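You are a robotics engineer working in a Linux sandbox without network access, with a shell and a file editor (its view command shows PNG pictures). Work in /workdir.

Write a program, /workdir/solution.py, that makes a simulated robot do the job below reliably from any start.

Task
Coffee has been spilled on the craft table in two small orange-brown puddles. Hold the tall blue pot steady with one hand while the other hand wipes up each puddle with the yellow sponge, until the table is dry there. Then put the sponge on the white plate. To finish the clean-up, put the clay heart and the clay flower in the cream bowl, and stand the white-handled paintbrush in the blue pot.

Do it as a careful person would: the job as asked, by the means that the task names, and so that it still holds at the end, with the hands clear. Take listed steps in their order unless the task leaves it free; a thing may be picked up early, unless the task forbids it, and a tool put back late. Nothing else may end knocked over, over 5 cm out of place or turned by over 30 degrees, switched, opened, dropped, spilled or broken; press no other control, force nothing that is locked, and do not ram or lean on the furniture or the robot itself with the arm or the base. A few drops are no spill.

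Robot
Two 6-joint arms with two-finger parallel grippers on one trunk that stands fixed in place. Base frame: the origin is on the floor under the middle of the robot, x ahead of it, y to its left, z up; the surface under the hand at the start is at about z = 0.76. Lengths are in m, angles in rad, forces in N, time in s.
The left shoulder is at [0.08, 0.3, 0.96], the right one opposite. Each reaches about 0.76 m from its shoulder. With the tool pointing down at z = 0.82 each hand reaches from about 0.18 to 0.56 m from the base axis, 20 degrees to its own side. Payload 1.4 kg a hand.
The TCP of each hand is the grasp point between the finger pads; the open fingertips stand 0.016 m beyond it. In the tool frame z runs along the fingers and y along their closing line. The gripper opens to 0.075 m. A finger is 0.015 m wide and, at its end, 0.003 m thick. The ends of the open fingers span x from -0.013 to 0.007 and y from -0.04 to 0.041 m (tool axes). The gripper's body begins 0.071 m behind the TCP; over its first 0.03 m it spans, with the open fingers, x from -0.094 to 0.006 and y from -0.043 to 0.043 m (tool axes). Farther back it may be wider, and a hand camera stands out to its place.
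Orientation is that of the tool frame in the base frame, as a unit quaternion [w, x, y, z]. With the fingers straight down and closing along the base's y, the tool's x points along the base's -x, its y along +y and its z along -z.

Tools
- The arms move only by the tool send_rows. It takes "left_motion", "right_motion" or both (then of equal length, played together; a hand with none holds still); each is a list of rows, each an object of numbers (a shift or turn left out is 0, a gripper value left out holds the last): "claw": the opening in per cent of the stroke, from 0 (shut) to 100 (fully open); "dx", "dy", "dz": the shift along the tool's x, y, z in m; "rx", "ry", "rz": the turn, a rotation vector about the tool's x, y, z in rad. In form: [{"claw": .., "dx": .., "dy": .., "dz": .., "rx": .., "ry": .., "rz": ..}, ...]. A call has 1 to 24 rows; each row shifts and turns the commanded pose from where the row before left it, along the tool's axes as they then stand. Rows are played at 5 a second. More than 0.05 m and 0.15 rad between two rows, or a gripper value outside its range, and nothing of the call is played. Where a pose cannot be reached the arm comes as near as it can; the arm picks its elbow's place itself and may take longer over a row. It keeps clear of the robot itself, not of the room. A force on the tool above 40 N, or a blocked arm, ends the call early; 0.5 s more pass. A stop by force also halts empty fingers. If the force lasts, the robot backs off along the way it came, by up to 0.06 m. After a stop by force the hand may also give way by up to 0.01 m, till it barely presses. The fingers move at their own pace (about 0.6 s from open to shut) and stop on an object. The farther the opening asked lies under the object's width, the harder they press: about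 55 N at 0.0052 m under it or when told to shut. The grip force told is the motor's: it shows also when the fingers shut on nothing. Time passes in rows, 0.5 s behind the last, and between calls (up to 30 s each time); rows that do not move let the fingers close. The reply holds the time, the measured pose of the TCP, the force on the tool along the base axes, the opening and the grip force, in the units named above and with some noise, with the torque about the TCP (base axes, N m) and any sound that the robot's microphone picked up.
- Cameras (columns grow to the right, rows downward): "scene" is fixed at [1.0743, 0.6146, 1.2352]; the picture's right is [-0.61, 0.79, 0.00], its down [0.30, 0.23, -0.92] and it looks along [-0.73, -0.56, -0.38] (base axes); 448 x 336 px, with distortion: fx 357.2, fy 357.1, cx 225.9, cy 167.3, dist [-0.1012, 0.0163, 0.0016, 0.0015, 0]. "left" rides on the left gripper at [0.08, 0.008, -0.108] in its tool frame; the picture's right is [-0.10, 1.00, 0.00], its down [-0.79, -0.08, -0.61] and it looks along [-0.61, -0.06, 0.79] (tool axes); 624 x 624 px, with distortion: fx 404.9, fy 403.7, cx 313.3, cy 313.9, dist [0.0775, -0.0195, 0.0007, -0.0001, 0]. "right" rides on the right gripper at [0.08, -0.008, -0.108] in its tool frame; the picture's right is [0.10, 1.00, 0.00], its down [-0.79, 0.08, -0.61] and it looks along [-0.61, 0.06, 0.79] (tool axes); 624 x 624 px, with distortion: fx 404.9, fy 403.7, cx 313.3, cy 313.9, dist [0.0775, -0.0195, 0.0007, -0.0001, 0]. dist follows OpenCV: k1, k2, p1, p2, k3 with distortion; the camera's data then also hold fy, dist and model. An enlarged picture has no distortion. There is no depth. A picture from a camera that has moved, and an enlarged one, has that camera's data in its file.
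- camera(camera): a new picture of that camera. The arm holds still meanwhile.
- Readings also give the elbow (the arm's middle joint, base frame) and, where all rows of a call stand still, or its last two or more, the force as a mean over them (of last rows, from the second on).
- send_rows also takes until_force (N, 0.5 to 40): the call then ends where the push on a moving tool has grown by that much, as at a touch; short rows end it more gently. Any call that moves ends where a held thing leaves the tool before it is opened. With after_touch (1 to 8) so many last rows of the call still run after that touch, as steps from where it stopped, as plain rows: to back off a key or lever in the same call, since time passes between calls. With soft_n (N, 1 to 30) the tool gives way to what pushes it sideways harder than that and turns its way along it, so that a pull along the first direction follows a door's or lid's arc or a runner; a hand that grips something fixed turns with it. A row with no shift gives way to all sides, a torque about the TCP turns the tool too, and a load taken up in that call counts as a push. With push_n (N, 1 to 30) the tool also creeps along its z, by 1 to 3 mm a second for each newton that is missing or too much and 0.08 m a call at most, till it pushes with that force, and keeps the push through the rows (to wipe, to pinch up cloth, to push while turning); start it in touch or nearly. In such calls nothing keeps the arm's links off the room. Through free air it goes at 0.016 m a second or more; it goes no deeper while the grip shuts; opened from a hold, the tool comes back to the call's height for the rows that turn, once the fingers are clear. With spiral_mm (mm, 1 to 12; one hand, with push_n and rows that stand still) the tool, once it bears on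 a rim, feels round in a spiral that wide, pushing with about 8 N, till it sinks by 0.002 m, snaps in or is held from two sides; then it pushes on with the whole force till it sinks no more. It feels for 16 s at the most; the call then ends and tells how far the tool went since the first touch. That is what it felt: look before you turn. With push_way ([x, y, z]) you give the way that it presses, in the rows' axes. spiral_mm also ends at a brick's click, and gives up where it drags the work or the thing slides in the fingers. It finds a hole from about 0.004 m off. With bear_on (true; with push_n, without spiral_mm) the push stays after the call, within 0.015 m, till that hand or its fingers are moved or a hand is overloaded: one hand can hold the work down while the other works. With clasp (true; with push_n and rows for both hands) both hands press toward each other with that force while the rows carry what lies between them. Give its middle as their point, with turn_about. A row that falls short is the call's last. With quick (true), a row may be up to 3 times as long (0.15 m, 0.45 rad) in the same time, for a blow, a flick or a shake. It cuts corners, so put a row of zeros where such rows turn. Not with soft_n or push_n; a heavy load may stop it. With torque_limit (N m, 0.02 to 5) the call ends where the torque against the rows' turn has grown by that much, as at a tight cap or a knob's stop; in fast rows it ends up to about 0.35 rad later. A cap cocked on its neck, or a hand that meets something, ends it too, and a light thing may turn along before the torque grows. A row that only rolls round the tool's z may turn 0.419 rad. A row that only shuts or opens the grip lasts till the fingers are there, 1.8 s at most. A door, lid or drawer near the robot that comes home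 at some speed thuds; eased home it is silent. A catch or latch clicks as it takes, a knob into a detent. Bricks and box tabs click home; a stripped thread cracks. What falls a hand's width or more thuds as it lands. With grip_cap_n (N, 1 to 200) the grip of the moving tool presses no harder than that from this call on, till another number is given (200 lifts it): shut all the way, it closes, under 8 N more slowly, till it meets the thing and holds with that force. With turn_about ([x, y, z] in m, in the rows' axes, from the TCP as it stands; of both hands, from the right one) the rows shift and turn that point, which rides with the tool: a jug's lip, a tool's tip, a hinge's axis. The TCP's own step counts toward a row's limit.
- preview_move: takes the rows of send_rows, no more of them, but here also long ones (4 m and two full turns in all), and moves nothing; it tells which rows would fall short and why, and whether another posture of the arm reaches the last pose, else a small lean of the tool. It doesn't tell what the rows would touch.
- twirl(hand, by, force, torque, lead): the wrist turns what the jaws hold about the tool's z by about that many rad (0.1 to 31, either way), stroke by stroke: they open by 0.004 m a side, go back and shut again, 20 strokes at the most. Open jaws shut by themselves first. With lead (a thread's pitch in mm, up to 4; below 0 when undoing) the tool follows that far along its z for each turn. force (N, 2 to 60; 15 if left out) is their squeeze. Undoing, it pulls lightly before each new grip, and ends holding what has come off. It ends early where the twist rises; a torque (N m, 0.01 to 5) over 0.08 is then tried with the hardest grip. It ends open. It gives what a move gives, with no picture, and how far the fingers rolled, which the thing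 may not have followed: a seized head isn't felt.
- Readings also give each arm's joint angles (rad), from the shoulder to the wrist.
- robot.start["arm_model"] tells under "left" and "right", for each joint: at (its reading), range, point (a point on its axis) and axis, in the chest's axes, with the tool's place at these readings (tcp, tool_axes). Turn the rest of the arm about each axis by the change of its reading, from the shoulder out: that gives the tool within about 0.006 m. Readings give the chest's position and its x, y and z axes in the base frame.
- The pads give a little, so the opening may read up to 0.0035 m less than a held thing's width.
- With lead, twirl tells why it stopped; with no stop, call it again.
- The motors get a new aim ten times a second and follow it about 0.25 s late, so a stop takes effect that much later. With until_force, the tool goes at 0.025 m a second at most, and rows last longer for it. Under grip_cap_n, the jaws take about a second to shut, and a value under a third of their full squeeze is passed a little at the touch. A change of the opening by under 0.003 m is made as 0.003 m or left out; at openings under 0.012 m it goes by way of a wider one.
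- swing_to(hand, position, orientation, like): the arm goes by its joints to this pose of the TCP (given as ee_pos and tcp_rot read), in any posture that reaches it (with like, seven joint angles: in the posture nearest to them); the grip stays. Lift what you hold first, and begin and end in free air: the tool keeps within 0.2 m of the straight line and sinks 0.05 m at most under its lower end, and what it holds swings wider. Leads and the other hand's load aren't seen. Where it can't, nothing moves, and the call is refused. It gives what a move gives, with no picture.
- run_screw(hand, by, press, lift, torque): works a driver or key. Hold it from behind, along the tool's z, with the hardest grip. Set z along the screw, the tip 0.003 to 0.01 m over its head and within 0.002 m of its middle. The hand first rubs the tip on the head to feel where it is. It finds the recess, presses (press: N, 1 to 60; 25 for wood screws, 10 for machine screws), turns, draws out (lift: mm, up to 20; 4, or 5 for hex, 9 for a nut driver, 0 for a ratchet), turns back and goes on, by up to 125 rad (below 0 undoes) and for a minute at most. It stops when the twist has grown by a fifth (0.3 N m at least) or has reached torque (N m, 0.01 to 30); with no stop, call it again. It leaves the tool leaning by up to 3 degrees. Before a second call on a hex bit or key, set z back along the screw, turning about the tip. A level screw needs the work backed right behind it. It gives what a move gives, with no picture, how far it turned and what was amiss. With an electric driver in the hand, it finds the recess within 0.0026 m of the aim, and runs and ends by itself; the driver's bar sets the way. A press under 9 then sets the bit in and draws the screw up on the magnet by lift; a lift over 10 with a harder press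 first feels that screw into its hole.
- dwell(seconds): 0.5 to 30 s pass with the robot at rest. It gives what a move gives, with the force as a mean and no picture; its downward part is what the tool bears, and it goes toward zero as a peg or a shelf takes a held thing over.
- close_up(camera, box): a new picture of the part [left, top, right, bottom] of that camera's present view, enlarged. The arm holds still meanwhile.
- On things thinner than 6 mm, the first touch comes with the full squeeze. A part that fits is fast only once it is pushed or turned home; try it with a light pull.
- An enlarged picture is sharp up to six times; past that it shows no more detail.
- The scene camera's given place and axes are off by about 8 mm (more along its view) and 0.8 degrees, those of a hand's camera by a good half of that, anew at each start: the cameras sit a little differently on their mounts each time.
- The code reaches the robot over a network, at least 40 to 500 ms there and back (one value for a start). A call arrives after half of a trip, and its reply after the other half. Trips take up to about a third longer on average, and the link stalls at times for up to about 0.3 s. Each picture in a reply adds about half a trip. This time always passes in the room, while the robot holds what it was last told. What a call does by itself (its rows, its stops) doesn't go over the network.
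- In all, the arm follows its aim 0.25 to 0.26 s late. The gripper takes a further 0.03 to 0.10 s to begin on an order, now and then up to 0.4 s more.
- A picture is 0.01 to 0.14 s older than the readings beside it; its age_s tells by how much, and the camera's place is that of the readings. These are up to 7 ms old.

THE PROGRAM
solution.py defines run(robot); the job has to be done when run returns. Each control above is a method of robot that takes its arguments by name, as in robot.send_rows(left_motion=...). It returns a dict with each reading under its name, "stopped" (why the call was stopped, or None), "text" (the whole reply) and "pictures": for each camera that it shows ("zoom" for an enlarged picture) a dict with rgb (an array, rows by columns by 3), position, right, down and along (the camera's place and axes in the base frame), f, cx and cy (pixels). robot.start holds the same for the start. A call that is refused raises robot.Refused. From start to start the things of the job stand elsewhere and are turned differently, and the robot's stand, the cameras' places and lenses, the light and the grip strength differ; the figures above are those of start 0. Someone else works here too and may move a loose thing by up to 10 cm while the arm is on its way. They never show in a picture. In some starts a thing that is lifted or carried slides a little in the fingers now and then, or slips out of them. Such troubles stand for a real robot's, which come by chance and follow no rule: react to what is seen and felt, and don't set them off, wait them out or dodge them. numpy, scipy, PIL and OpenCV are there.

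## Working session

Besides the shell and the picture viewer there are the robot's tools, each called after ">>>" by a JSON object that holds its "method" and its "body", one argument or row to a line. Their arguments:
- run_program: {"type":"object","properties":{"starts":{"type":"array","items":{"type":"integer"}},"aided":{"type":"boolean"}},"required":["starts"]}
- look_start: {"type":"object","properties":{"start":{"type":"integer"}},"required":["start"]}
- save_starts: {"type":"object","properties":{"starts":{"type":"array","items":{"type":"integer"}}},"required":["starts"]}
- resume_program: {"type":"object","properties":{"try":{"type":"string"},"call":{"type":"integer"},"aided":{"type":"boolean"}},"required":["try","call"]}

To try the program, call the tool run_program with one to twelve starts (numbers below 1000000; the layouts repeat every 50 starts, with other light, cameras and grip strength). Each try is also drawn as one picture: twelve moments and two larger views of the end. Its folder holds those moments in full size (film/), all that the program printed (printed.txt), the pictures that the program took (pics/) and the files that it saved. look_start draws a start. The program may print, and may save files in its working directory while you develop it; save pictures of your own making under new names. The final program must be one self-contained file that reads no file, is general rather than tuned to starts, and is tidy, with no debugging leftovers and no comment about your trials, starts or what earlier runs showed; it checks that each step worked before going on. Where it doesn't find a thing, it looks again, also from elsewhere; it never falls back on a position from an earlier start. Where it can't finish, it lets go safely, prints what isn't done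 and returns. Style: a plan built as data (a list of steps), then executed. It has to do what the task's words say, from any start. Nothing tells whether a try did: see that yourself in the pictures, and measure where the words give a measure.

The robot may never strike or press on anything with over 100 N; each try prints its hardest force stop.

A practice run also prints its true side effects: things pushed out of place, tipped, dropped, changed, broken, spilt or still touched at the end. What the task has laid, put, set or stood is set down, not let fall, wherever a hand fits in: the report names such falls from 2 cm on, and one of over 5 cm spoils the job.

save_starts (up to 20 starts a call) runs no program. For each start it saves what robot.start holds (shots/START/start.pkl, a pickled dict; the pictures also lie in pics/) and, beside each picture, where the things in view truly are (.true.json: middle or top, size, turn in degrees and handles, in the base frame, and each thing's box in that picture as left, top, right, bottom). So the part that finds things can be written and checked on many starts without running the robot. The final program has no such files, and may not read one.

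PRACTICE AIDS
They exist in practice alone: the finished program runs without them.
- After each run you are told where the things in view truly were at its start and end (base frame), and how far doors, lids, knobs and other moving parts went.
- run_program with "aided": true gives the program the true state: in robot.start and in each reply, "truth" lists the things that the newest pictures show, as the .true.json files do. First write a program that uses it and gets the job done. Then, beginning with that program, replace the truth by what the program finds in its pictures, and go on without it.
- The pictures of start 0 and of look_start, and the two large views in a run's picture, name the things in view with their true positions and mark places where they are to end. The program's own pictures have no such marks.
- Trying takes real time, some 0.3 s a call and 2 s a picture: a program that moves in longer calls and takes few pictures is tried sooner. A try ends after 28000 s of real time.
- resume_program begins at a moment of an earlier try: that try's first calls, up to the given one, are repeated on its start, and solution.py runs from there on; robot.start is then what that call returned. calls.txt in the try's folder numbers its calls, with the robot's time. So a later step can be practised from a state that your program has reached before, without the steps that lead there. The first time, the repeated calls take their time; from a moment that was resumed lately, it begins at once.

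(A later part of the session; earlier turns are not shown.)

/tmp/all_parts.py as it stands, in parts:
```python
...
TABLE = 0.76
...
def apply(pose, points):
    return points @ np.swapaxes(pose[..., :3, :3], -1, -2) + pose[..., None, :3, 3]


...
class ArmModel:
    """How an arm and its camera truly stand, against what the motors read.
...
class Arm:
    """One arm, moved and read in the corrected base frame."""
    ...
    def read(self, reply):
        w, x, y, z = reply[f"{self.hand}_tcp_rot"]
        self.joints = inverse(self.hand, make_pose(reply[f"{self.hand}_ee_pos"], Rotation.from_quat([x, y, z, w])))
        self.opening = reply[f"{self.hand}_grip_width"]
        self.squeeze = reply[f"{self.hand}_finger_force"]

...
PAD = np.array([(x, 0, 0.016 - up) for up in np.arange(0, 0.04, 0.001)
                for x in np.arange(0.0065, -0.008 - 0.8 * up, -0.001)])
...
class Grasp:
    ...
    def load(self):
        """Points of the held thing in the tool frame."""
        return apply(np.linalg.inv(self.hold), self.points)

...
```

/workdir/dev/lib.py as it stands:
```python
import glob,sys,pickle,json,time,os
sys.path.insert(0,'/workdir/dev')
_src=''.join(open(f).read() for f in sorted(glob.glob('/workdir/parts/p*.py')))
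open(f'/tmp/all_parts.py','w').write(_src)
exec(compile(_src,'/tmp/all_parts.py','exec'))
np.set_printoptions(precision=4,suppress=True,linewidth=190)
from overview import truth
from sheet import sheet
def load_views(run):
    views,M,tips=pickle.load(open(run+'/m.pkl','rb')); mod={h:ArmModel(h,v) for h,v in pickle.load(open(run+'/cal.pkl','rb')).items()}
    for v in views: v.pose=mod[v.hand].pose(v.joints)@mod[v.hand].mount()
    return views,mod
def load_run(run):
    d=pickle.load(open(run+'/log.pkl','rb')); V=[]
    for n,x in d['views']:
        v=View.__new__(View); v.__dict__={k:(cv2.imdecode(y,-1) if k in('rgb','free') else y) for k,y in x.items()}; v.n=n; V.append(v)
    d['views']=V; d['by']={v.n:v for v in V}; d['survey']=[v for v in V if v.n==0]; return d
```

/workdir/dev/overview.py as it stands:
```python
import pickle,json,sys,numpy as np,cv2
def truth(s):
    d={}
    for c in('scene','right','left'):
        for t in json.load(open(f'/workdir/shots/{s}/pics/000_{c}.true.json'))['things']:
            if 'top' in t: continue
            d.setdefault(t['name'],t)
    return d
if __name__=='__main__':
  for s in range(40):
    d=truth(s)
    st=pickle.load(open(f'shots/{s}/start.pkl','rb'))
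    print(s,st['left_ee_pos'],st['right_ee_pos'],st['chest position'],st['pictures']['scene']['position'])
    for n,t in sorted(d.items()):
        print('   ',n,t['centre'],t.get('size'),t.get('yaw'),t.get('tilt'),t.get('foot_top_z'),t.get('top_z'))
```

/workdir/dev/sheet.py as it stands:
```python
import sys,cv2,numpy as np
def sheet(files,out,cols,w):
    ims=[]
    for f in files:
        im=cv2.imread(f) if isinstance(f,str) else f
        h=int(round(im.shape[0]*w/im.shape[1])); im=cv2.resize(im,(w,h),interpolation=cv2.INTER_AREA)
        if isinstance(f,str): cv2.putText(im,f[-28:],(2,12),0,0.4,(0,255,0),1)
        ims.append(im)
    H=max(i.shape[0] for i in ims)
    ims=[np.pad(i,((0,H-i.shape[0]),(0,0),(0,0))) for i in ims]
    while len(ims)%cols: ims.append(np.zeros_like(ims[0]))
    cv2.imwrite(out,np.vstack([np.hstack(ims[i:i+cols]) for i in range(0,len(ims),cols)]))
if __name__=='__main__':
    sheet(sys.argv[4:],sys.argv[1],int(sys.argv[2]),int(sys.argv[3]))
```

```bash
cd /workdir && cat > dev/t_press.py <<'EOF'
from lib import *
import re
rows=[]
for run in sorted(glob.glob('runs/0*')):
    if run<'runs/020' or not os.path.exists(run+'/trace.txt'): continue
    T=open(run+'/trace.txt').read(); d=pickle.load(open(run+'/log.pkl','rb')); L=d['log']
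    for m in re.finditer(r'\[(\d+)\] grasp (brush|heart|flower) (\w+) w\d+ tilt(\S+)',T):
        h=m[3]; n=int(m[1]); cams=[i for i in range(n,min(n+16,len(L))) if L[i][0]=='camera']
        if len(cams)<2: continue
        i=cams[1]+1; seq=[]
        while i<len(L) and L[i][0]=='send_rows' and h+'_motion' in L[i][1]:
            class R: start=L[i][2]
            a=Arm(R,h); a.model=ArmModel(h,d['cal'][h]); claw=L[i][1][h+'_motion'][0].get('claw')
            seq.append((claw,(apply(a.pose,PAD)[:,2].min()-TABLE)*1e3,L[i][2][h+'_wrist_force'][2],a.pose))
            i+=1
            if claw is not None: break
        if seq and seq[-1][0]==0 and len(seq)>1:
            side=(seq[-1][3]-seq[-2][3])[:3,3]@seq[-1][3][:3,1]*1e3
            rows.append((len(seq),f"{run[5:]:14}{m[2]:7}t{m[4]:3} "+' '.join(f'{z:.1f}/{f:.0f}' for c,z,f,p in seq)+f'  side {side:.1f} bank {np.degrees(seq[-2][3][2,1]):.1f}'))
print(Counter(r[0] for r in rows))
for r in sorted(rows):
    if r[0]>3: print(r[1])
EOF
python3 dev/t_press.py
```

```text
Counter({3: 74, 5: 61, 2: 26, 4: 10})
020_start36   flower t30  8.5/1 -0.1/2 0.4/2 0.0/2  side 2.2 bank -0.2
020_start53   heart  t20  8.9/1 2.3/2 2.0/2 1.8/1  side -1.0 bank 0.1
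020_start59   heart  t25  7.3/1 -0.6/1 3.9/1 3.8/2  side 0.2 bank -0.0
020_start76   heart  t20  4.1/2 4.1/2 3.4/1 2.3/2  side 0.4 bank -0.0
020_start89   flower t30  9.3/2 0.2/2 0.6/1 0.8/1  side 0.5 bank -0.0
021_start130  flower t15  6.4/2 2.1/3 2.2/2 2.0/2  side -0.7 bank 0.2
027_start167  flower t25  5.1/2 2.7/2 2.3/2 2.2/2  side 1.1 bank -0.1
028_start152  flower t15  5.9/2 0.5/1 0.5/2 1.1/2  side 0.2 bank 0.2
028_start155  heart  t45  7.6/4 1.8/0 1.6/1 1.4/1  side 1.0 bank -0.5
028_start163  heart  t40  5.6/0 0.5/2 1.3/1 1.2/0  side -0.9 bank 0.0
020_start107  heart  t25  8.2/2 0.2/1 0.9/1 0.8/0 0.6/-0  side -0.3 bank -0.1
020_start24   brush  t10  5.4/2 3.8/4 3.6/4 3.3/4 3.2/5  side -1.0 bank 0.1
020_start32   brush  t0   4.0/3 4.1/3 4.0/6 3.9/6 3.8/6  side 4.0 bank -0.1
020_start32   flower t30  7.5/2 0.1/1 -0.5/0 0.1/1 0.1/1  side -0.5 bank -0.1
020_start36   brush  t15  4.0/1 3.9/3 3.9/4 3.9/5 3.6/5  side -1.7 bank 0.2
020_start36   flower t35  -0.1/1 0.2/0 -0.1/0 1.2/-0 0.9/-0  side 0.1 bank -0.2
020_start51   brush  t20  4.8/5 4.3/9 3.8/11 3.8/10 4.0/8  side -0.9 bank -0.2
020_start53   brush  t25  6.4/6 6.2/10 6.1/15 5.7/17 5.9/13  side -0.3 bank -0.2
020_start53   flower t15  4.7/2 4.6/4 4.4/4 4.2/5 3.7/5  side 4.7 bank -0.1
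020_start53   flower t30  5.5/2 5.0/2 4.9/4 4.4/5 4.2/4  side -1.9 bank 0.6
020_start56   brush  t25  5.2/2 4.1/2 3.9/5 3.8/4 3.8/4  side -0.4 bank -0.1
020_start56   flower t25  5.6/1 3.6/2 3.7/3 3.7/4 3.1/4  side 4.0 bank -0.4
020_start59   brush  t-5  4.8/5 4.6/7 4.4/8 4.0/9 3.9/9  side -5.5 bank 0.1
020_start76   flower t20  7.3/3 0.2/2 0.2/0 2.6/2 2.9/1  side 0.5 bank 0.0
020_start79   brush  t15  5.1/2 3.5/3 3.6/3 3.6/6 3.5/3  side 3.7 bank -0.6
020_start89   brush  t0   4.8/6 4.7/6 4.6/7 4.5/9 4.2/9  side 4.7 bank -0.0
021_start101  brush  t30  4.4/3 3.9/1 3.7/1 3.6/1 3.7/2  side -0.2 bank -0.3
021_start101  heart  t30  7.7/2 1.1/1 1.1/1 2.3/0 10.1/2  side -2.2 bank 0.4
021_start101  heart  t30  8.3/2 2.5/2 -1.0/0 -0.6/1 -0.8/5  side 4.9 bank 0.0
021_start101  heart  t30  8.5/2 -0.0/0 -0.4/1 -0.1/-0 -0.8/1  side -5.1 bank -0.2
021_start102  brush  t-5  4.9/5 4.8/5 4.5/7 4.1/9 4.0/9  side -3.6 bank 0.1
021_start105  brush  t25  5.4/3 5.2/4 4.8/5 4.6/6 4.3/6  side -2.3 bank 0.6
021_start113  brush  t30  5.2/2 2.8/3 2.9/2 2.7/1 2.6/1  side 0.3 bank 0.3
021_start113  heart  t40  9.4/2 0.6/1 0.2/3 0.7/0 0.7/1  side 0.1 bank 0.0
021_start116  flower t35  5.5/1 -1.6/3 0.0/-0 0.7/-1 0.3/0  side 1.0 bank -0.1
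021_start116  heart  t30  4.6/1 2.3/-0 1.4/0 0.5/1 -0.3/0  side -0.9 bank -0.2
021_start118  brush  t-5  5.1/3 4.7/6 4.4/7 4.4/8 4.4/8  side 3.4 bank -0.2
021_start118  flower t25  6.7/3 4.9/2 5.0/4 4.8/4 4.8/5  side 0.1 bank 0.5
021_start122  heart  t40  2.1/2 0.3/1 1.2/0 2.7/0 3.2/0  side 0.3 bank -0.1
021_start130  brush  t0   5.7/1 4.3/4 4.0/5 3.8/5 3.9/5  side -0.6 bank 0.0
021_start131  brush  t30  6.5/4 3.6/5 3.5/3 3.5/2 3.5/2  side 0.2 bank 0.1
021_start134  brush  t-20 6.1/5 5.9/6 5.6/7 5.6/9 4.8/8  side 5.6 bank -0.6
021_start134  heart  t25  9.4/1 0.7/1 0.6/0 0.5/-0 3.1/3  side -0.1 bank 0.0
021_start138  brush  t25  5.4/2 -0.2/2 -0.6/-1 -0.4/1 -0.7/-0  side 0.4 bank -0.1
021_start138  flower t30  6.8/2 -0.9/2 -0.4/-1 -0.1/1 -0.3/0  side -0.1 bank -0.0
021_start138  heart  t40  7.2/3 0.3/2 0.3/0 -0.3/1 -1.0/-0  side -1.3 bank -0.1
027_start150  brush  t25  3.1/5 2.9/7 2.8/10 2.5/13 2.7/8  side 0.4 bank -0.1
027_start150  flower t25  7.5/1 -0.7/1 -0.9/1 -1.0/0 -0.9/0  side -0.1 bank -0.1
027_start153  brush  t25  6.4/5 6.2/9 6.2/10 5.5/13 5.7/12  side 2.3 bank -0.2
027_start167  brush  t0   5.0/2 3.8/3 3.6/3 3.1/5 3.2/3  side 1.4 bank -0.2
027_start170  heart  t25  7.2/0 0.5/2 0.7/1 0.9/2 1.8/0  side 0.2 bank -0.2
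027_start173  flower t30  7.0/2 -0.4/1 -0.1/0 -0.1/0 0.0/0  side 0.3 bank 0.0
027_start177  brush  t35  4.0/2 3.1/1 2.9/2 3.0/2 3.0/1  side 0.2 bank 0.1
027_start180  brush  t0   5.4/3 3.4/3 3.3/4 3.2/4 3.1/4  side -0.5 bank 0.1
027_start186  brush  t10  4.5/1 4.2/3 4.3/4 4.2/5 4.0/5  side -1.1 bank 0.0
027_start186  heart  t35  9.9/2 0.7/2 0.2/0 0.0/1 1.4/0  side 0.2 bank 0.1
027_start188  brush  t25  8.9/1 -1.2/1 0.1/-0 1.5/1 1.9/1  side 0.0 bank -0.1
027_start188  flower t35  5.5/2 -0.4/3 0.2/0 0.3/1 -0.2/0  side 1.1 bank 0.0
028_start151  brush  t30  5.5/3 5.0/7 4.7/8 4.5/7 4.6/7  side 0.1 bank -0.4
028_start151  heart  t25  5.4/2 0.6/2 0.9/1 1.1/1 0.9/2  side -1.5 bank 0.2
028_start152  brush  t-5  4.4/5 4.1/6 4.0/5 3.9/8 4.0/7  side -0.0 bank -0.5
028_start155  brush  t40  4.8/4 4.8/4 4.5/4 4.4/5 4.2/4  side -6.2 bank 0.8
028_start158  heart  t40  4.8/2 -0.5/1 -0.5/0 -0.0/-0 0.4/-0  side -0.5 bank 0.0
028_start159  flower t25  6.4/2 -0.1/2 -0.1/1 -0.1/0 -0.0/0  side 0.4 bank -0.0
028_start160  brush  t-5  4.0/5 4.3/5 4.1/6 3.9/6 3.9/7  side -5.7 bank 0.3
028_start161  brush  t30  4.2/5 4.0/7 3.9/10 3.6/12 3.5/12  side 2.7 bank 0.5
028_start163  flower t30  6.1/1 4.1/2 4.2/3 4.1/2 3.5/2  side 2.3 bank -0.1
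028_start164  brush  t-5  4.7/5 4.7/7 4.4/12 4.2/12 5.2/1  side -6.8 bank 0.0
028_start164  brush  t-5  5.3/4 5.0/8 4.8/10 4.5/12 4.1/12  side -4.1 bank 0.0
028_start165  brush  t5   4.7/1 4.4/4 4.5/3 3.8/4 3.9/4  side 0.5 bank -0.1
028_start166  brush  t0   4.7/3 4.2/3 3.8/4 3.7/4 3.3/6  side -7.3 bank 0.7
```

```bash
cd /workdir && ls -d runs/*/ | wc -l; cat runs/0*/printed.txt | grep -v "^\[\|^cpu\|^All done" | sed 's/row [0-9]*/row N/' | cut -c1-130 | sort | uniq -c | sort -rn | head -50
```

```text
124
     13 stand the paintbrush in the pot: the brush is not seen where it was
     11 put the clay flower in the bowl: stopped in row N (right hand): the held thing left the tool; the commanded pose is now the measur
      9 {'name': 'clay flower', 'centre': [0.556, -0.115, 0.777], 'size': [0.073, 0.082, 0.035], 'yaw': -118.0, 'tilt': 0, 'foot_top_z': [
      9 take the sponge: the sponge is not seen where it was
      9 put the sponge on the plate: the plate is not seen where it was
      9 put the clay flower in the bowl: the flower is not seen where it was
      8 wipe the puddles dry: stopped in row N (left hand): the held thing left the tool; the commanded pose is now the measured one
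      8 take the sponge: the sponge is not where it was
      8 stand the paintbrush in the pot: there is no way to grasp the brush
      8 stand the paintbrush in the pot: the left hand fell short
      8 stand the paintbrush in the pot: no hand can get a view
      8 put the clay heart in the bowl: the fingers did not get round the heart
      8 put the clay flower in the bowl: the flower is hard to get at
      6 stand the paintbrush in the pot: the brush has swivelled in the fingers
      6 put the clay flower in the bowl: the fingers did not get round the flower
      6 hold the pot steady: the pot is not seen where it was
      6 0.0
      5 put the clay heart in the bowl: the heart is not seen where it was
      5 put the clay heart in the bowl: stopped in row N (right hand): the held thing left the tool; the commanded pose is now the measure
      4 hold the pot steady: stopped in row N (left hand): the held thing left the tool; the commanded pose is now the measured one
      4 Not done: stand the paintbrush in the pot
      4 None
      3 {'name': 'clay flower', 'centre': [0.584, -0.133, 0.777], 'size': [0.073, 0.082, 0.035], 'yaw': -179.0, 'tilt': 0, 'foot_top_z': [
      3 test: believed hold turned by -12
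      3 stand the paintbrush in the pot: the fingers did not get round the brush
      3 put the clay heart in the bowl: the heart is nowhere to be seen
      3 look over the table: the two puddles are not seen
      3 hold the pot steady: the sponge is not seen where it was
      3 hold the pot steady: the sponge cannot be brought there in this grasp
      3 UNREACHABLE [0.26 0.25 1.04]
      3 Not done: put the clay flower in the bowl
      2 {'name': 'clay flower', 'centre': [0.584, -0.13, 0.777], 'size': [0.073, 0.082, 0.035], 'yaw': -179.0, 'tilt': 0, 'foot_top_z': [0
      2 {'name': 'clay flower', 'centre': [0.58, -0.135, 0.777], 'size': [0.073, 0.082, 0.035], 'yaw': -177.0, 'tilt': 0, 'foot_top_z': [0
      2 take the sponge: stopped in row N (left hand): the held thing left the tool; the commanded pose is now the measured one
      2 stopped in row N (right hand): the held thing left the tool; the commanded pose is now the measured one
      2 stand the paintbrush in the pot: the pot is not seen where it was
      2 stand the paintbrush in the pot: the brush is not seen in its place
      2 stand the paintbrush in the pot: the brush did not come up
      2 right_grip_width: 0.0751
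      2 right_finger_force: 0.0
      2 put the clay flower in the bowl: the flower is nowhere to be seen
      2 put the clay flower in the bowl: the flower is not seen in its place
      2 put flower: the bowl is not seen where it was
      2 put down what is held: stopped in row N (left hand): the held thing left the tool; the commanded pose is now the measured one
      2 left_tcp_rot: [0.002, -0.001, 1.0, 0.004]
      2 left_grip_width: 0.0751
      2 left_elbow: [0.0998, 0.3001, 1.2231]
      2 chest position: [0.0001, 0.0, 0.9601]
      2 chest axes: [[1.0, 0.0, 0.0], [0.0, 1.0, 0.0], [0.0, 0.0, 1.0]]
      2 Traceback (most recent call last):
```

```bash
cd /workdir && grep -c "left hand): the held thing" runs/0*/printed.txt | grep -v ":0"; for r in $(grep -l "left hand): the held thing" runs/0*/printed.txt); do d=$(dirname $r); echo == $d; grep -h -B3 -A4 "left hand): the held thing" $d/trace.txt $r 2>/dev/null | cut -c1-140 | head -10; done
```

```text
runs/013_start16/printed.txt:3
runs/014_start54/printed.txt:11
runs/014_start88/printed.txt:2
== runs/013_start16
[69] grasp sponge left w60 tilt45 c0.3 [-0.004  0.   ]
[72]    see sponge(0.506,0.179,0) s0.61 v1.00
[72]    see sponge(0.506,0.179,0) s0.61 v1.00
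hold the pot steady: stopped in row 2 (left hand): the held thing left the tool; the commanded pose is now the measured one
[78]    TRUTH moved sponge [0.505 0.175 0.777] [0.475 0.178 0.836] None None
[78] grasp sponge left w60 tilt45 c0.3 [-0.004  0.   ]
[80]    TRUTH moved sponge [0.475 0.178 0.836] [0.471 0.178 0.776] None None
[81]    see sponge(0.495,0.181,-1) s0.29 v1.00
--
[83] grasp sponge left w60 tilt45 c0.3 [-0.004  0.   ]
== runs/014_start54
[35]    see sponge(0.486,0.132,177) s0.64 v0.98
[38]    held w37.2 F8.7
[39]    inhand sponge [ 6. -2.  0.] tilt None 1 w 0.0372 at [0.476 0.136 0.787]
take the sponge: stopped in row 4 (left hand): the held thing left the tool; the commanded pose is now the measured one
[40] STEP hold the pot steady
[41] grasp pot right w5 tilt10 c0.0 [-0.005 -0.033]
[44]    see pot(0.472,-0.159,0) s1.05 v0.86
[46]    see pot(0.472,-0.163,0) s1.09 v0.75
--
[51] STEP wipe the puddles dry
== runs/014_start88
[35]    see sponge(0.498,0.125,26) s0.52 v0.75
[38]    held w37.2 F8.3
[39]    inhand sponge [ 3. -1.  1.] tilt None 1 w 0.0372 at [0.53  0.138 0.79 ]
take the sponge: stopped in row 5 (left hand): the held thing left the tool; the commanded pose is now the measured one
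[40] STEP hold the pot steady
[41] grasp pot right w5 tilt25 c0.1 [-0.005 -0.033]
[43]    TRUTH moved pot [ 0.563 -0.092  0.808] [ 0.543 -0.029  0.808] 180.0 0
[44]    see pot(0.552,-0.093,0) s0.16 v0.99
--
[87]    see sponge(0.478,0.147,31) s0.56 v0.77
```

```bash
cd /workdir && cat parts/p2_view.py; sed -n '/def best_push/,/def aside/p' parts/p6_plan.py
```

```text
# ------------------------------------------------------------------------ pictures

def blur(image, sigma):
    return cv2.GaussianBlur(np.asarray(image, np.float32), (0, 0), sigma)


def grow(mask, pixels):
    """The mask widened by so many pixels, or narrowed if the number is negative."""
    disc = cv2.getStructuringElement(cv2.MORPH_ELLIPSE, (2 * abs(pixels) + 1,) * 2)
    return (cv2.dilate if pixels > 0 else cv2.erode)(mask.astype(np.uint8), disc) > 0


class Grid:
    """A patch of the table seen from above: rows run along x, columns along y."""

    def __init__(self, low, high, step):
        self.low, self.step = np.asarray(low, float), step
        self.xy = np.stack(np.meshgrid(*(np.arange(a, b, step) for a, b in zip(low, high)),
                                       indexing="ij"), -1)
        self.shape = self.xy.shape[:2]


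class View:
    """A picture, the true pose of its camera, and the pixels that the hand leaves free."""

    def __init__(self, picture, hand=None):
        self.rgb, self.hand = np.ascontiguousarray(picture["rgb"]), hand
        self.focal = np.array([picture["f"], picture.get("fy", picture["f"])])
        self.centre = np.array([picture["cx"], picture["cy"]])
        self.dist = np.array(picture.get("dist", np.zeros(5)), float)
        axes = Rotation.from_matrix([picture["right"], picture["down"], picture["along"]]).inv()
        self.pose = make_pose(picture["position"], axes)
        self.free = np.ones(self.rgb.shape[:2], np.uint8)
        if hand:
            self.joints = inverse(hand, self.pose @ np.linalg.inv(ArmModel(hand).mount()))

    def within(self, frame):
        view = copy(self)
        view.pose = np.linalg.inv(frame) @ self.pose
        return view

    def project(self, points):
        """Pixels of base-frame points; those far outside the lens's field go far off the picture."""
        x, y, z = np.moveaxis((points - self.pose[:3, 3]) @ self.pose[:3, :3], -1, 0)
        x, y = x / np.maximum(z, 1e-3), y / np.maximum(z, 1e-3)
        k1, k2, p1, p2, _ = self.dist
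        r = np.minimum(x * x + y * y, 1.5)
        gain = 1 + k1 * r + k2 * r * r + np.clip(2 * (p1 * y + p2 * x), -0.01, 0.01)
        return np.stack([x * gain + p2 * r, y * gain + p1 * r], -1) * self.focal + self.centre

    def rays(self, pixels):
        """Directions in the camera's own axes."""
        lens = np.array([[self.focal[0], 0, self.centre[0]], [0, self.focal[1], self.centre[1]], [0, 0, 1]])
        flat = cv2.undistortPoints(np.array(pixels, float).reshape(-1, 1, 2), lens, self.dist)
        return at_height(flat[:, 0], 1.0)

    def footprint(self, points):
        """Length of a level surface at these points that one pixel covers."""
        way = self.pose[:3, 3] - points
        return (way**2).sum(-1) / np.maximum(way[..., 2], 1e-4) / self.focal[0]

    def from_above(self, image, grid, z):
        """The image laid on the level plane z, and where that is really seen."""
        points = at_height(grid.xy, z)
        pixels = self.project(points).astype(np.float32)
        seen = cv2.remap(self.free, pixels, None, cv2.INTER_NEAREST) > 0
        steep = self.pose[2, 3] - z > 0.3 * norm(grid.xy - self.pose[:2, 3])
        flat = cv2.remap(image, pixels, None, cv2.INTER_LINEAR, borderMode=cv2.BORDER_REPLICATE)
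        return flat, seen & steep & (self.footprint(points) < 0.003)


def meet_level(poses, rays, z):
    """Where rays, given in the axes of their cameras' poses, meet the level plane z."""
    way = (poses[..., :3, :3] @ rays[..., None])[..., 0]
    return poses[..., :2, 3] + way[..., :2] * ((z - poses[..., 2, 3]) / way[..., 2])[..., None]


# --------------------------------------------------------------------- calibration

OPEN_TIPS = np.array([[0.0053, -0.0385, 0.016], [0.0053, 0.0385, 0.016]])


def gripper_mask(views):
    """Pixels that stay dark and grey in all these views of one hand at one opening."""
    images = np.array([blur(view.rgb, 1) for view in views])
    dark = ((images.max(-1) < 125) & (np.ptp(images, axis=-1) < 36)).all(0)
    _, labels = cv2.connectedComponents(grow(grow(dark, -1), 1).astype(np.uint8))
    low = labels[len(labels) * 2 // 3:]
    return np.isin(labels, 1 + np.flatnonzero(np.bincount(low.ravel())[1:] > 2000))


def fingertip_rays(view, mask):
    """Camera rays to the two open fingertips: the highest points of the gripper's mask."""
    mask = mask.copy()
    tips = []
    for _ in range(2):
        row = mask.any(1).argmax()
        first = mask[row].argmax()
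        near = np.flatnonzero(mask[row:row + 2].any(0) & (abs(np.arange(mask.shape[1]) - first) < 12))
        tips.append([near.mean() if len(near) else 0, row - 0.5])
        mask[:, max(first - 110, 0):first + 110] = False
    return view.rays(sorted(tips))


def table_features(view):
    """Marks on the table in a view: their places, descriptors and camera rays."""
    grid = Grid((0.28, -0.75), (0.86, 0.75), 0.001)
    flat, seen = view.from_above(view.rgb, grid, TABLE)

    def smooth(image, sigma):
        return blur(image * seen, sigma) / (blur(seen, sigma) + 1e-4)

    light = np.log(flat[..., 1:].mean(-1) + 10)
    detail = smooth(light, 1.2) - smooth(light, 6)
    detail *= seen / np.sqrt(smooth(detail**2, 10) + 1e-4)
    grey = np.clip(128 + 45 * detail, 0, 255).astype(np.uint8)
    sift = cv2.SIFT_create(2500, contrastThreshold=0.02, edgeThreshold=15)
    spots = sorted({(*k.pt, max(k.size, 4)) for k in sift.detect(grey, grow(seen, -7).astype(np.uint8))})
    if len(spots) < 20:
        return None
    spots, descriptors = sift.compute(grey, [cv2.KeyPoint(*spot, 0) for spot in spots])
    xy = grid.low + np.array([spot.pt[::-1] for spot in spots]) * grid.step
    return xy, descriptors, (at_height(xy, TABLE) - view.pose[:3, 3]) @ view.pose[:3, :3]


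def match_views(views):
    """Marks seen in two views: both views' numbers and both rays."""
    features = [table_features(view) for view in views]
    matches = []
    for i, j in combinations([k for k, found in enumerate(features) if found], 2):
        (xy_a, desc_a, rays_a), (xy_b, desc_b, rays_b) = features[i], features[j]
        near = (norm(xy_a[:, None] - xy_b) < 0.09).astype(np.uint8)
        pairs = np.array([(m[0].queryIdx, m[0].trainIdx)
                          for m in cv2.BFMatcher().knnMatch(desc_a, desc_b, 2, mask=near)
                          if len(m) == 2 and m[0].distance < min(250, 0.72 * m[1].distance)])
        if len(pairs) < 15:
            continue
        _, agree = cv2.findHomography(xy_a[pairs[:, 0]], xy_b[pairs[:, 1]], cv2.RANSAC, 0.003)
        if agree is not None and agree.sum() >= 15:
            pairs = pairs[agree.ravel() > 0]
            matches += [(i, j, rays_a[a], rays_b[b]) for a, b in pairs[::1 + len(pairs) // 120]]
    return [np.array(column) for column in zip(*matches)]


def fit_arms(views, matches, tips):
    """Arm models under which all views agree on the table, and the typical miss that is left."""
    first, second, rays_a, rays_b = matches
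    size = len(ArmModel.SPREAD)
    joints = np.array([view.joints for view in views])
    is_left = np.array([view.hand == "left" for view in views])[:, None, None]

    def models(x):
        return {hand: ArmModel(hand, ArmModel.EXPECTED + ArmModel.SPREAD * x[k * size:(k + 1) * size])
                for k, hand in enumerate(SIDE)}

    def misses(x):
        poses = np.where(is_left, *(model.pose(joints) @ model.mount() for model in models(x).values()))
        apart = meet_level(poses[first], rays_a, TABLE) - meet_level(poses[second], rays_b, TABLE)
        height = (poses[first, 2, 3] + poses[second, 2, 3]) / 2 - TABLE
        return apart * (0.3 / height)[:, None]

    def residuals(x, weight):
        parts = [x, (misses(x) * weight).ravel()]
        for hand, model in models(x).items():
            q = np.mean([view.joints for view in views if view.hand == hand], 0)
            parts.append((model.pose(q) - forward(hand, q))[:3, 3] / 0.005)
            if hand in tips:
                seen = meet_level(model.mount(), tips[hand], OPEN_TIPS[:, 2])
                parts.append((seen - OPEN_TIPS[:, :2]).ravel() / 0.0004)
        return np.concatenate(parts)

    x = np.zeros(2 * size)
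    for scale in (0.1, 0.005, 0.002, 0.0015):
        weight = 1 / np.hypot(1, norm(misses(x)) / scale)[:, None] / 0.006
        x = least_squares(residuals, x, args=(weight,), max_nfev=6).x
    return models(x), np.median(norm(misses(x)))


    def best_push(self, thing, arms, targets):
        """The cost, arm and tool poses for sliding a thing with shut fingers to where it can be grasped."""
        toward, length = every(np.arange(0, 360, 20) * DEG, (0.03, 0.05, 0.075, 0.1, 0.13))
        slides = shift(*(np.linspace(0, length, 5).T * heading(toward).T[..., None]))
        costs = 10 * length + self.lying_costs(thing.name, slides[:, -1] @ thing.pose, arms, targets)
        costs += tightness(gap_of_thing(thing.name, slides[:, 1:] @ thing.pose, self.besides(thing.name)).min(1))
        yaw, tilt, roll, slack = every(np.arange(-90, 91, 15) * DEG, np.arange(0, 61, 7.5) * DEG,
                                       np.arange(-90, 91, 45) * DEG, (0.014, 0.022, 0.032))
        best = (np.inf, None, None)
        for arm, k in product(self.free_arms(), np.flatnonzero(np.isfinite(costs))):
            along, across = ((thing.rim[:, :2] - thing.xy) @ turn("z", toward[k])[:2, :2]).T
            behind = thing.xy + (along[abs(across) < 0.015].min() - slack)[:, None] * heading(toward[k])
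            start = tool_pose(at_height(behind, 0.0), azimuth(arm.hand, thing.xy) + yaw, tilt, roll=roll)
            start[:, 2, 3] = TABLE + 0.004 - apply(start, PAD)[..., 2].min(1)
            touch = shift(*(slack - 0.004) * heading(toward[k])[:, None]) @ start
            ways = np.concatenate([approach(start), slides[k, 1:] @ touch[:, None]], 1)
            balls = hand_balls(arm.hand, 0.0)
            total = costs[k] + 40 * slack + tightness(gap_to_things(place_balls(start, balls), [thing]))
            total += self.way_costs(arm, ways, balls, min(best[0], 99) - total, thing.name)
            best = min(best, (total.min(), arm, ways[total.argmin()]), key=COST)
        return best

    def aside(self, dish, thing, arms, targets):
```

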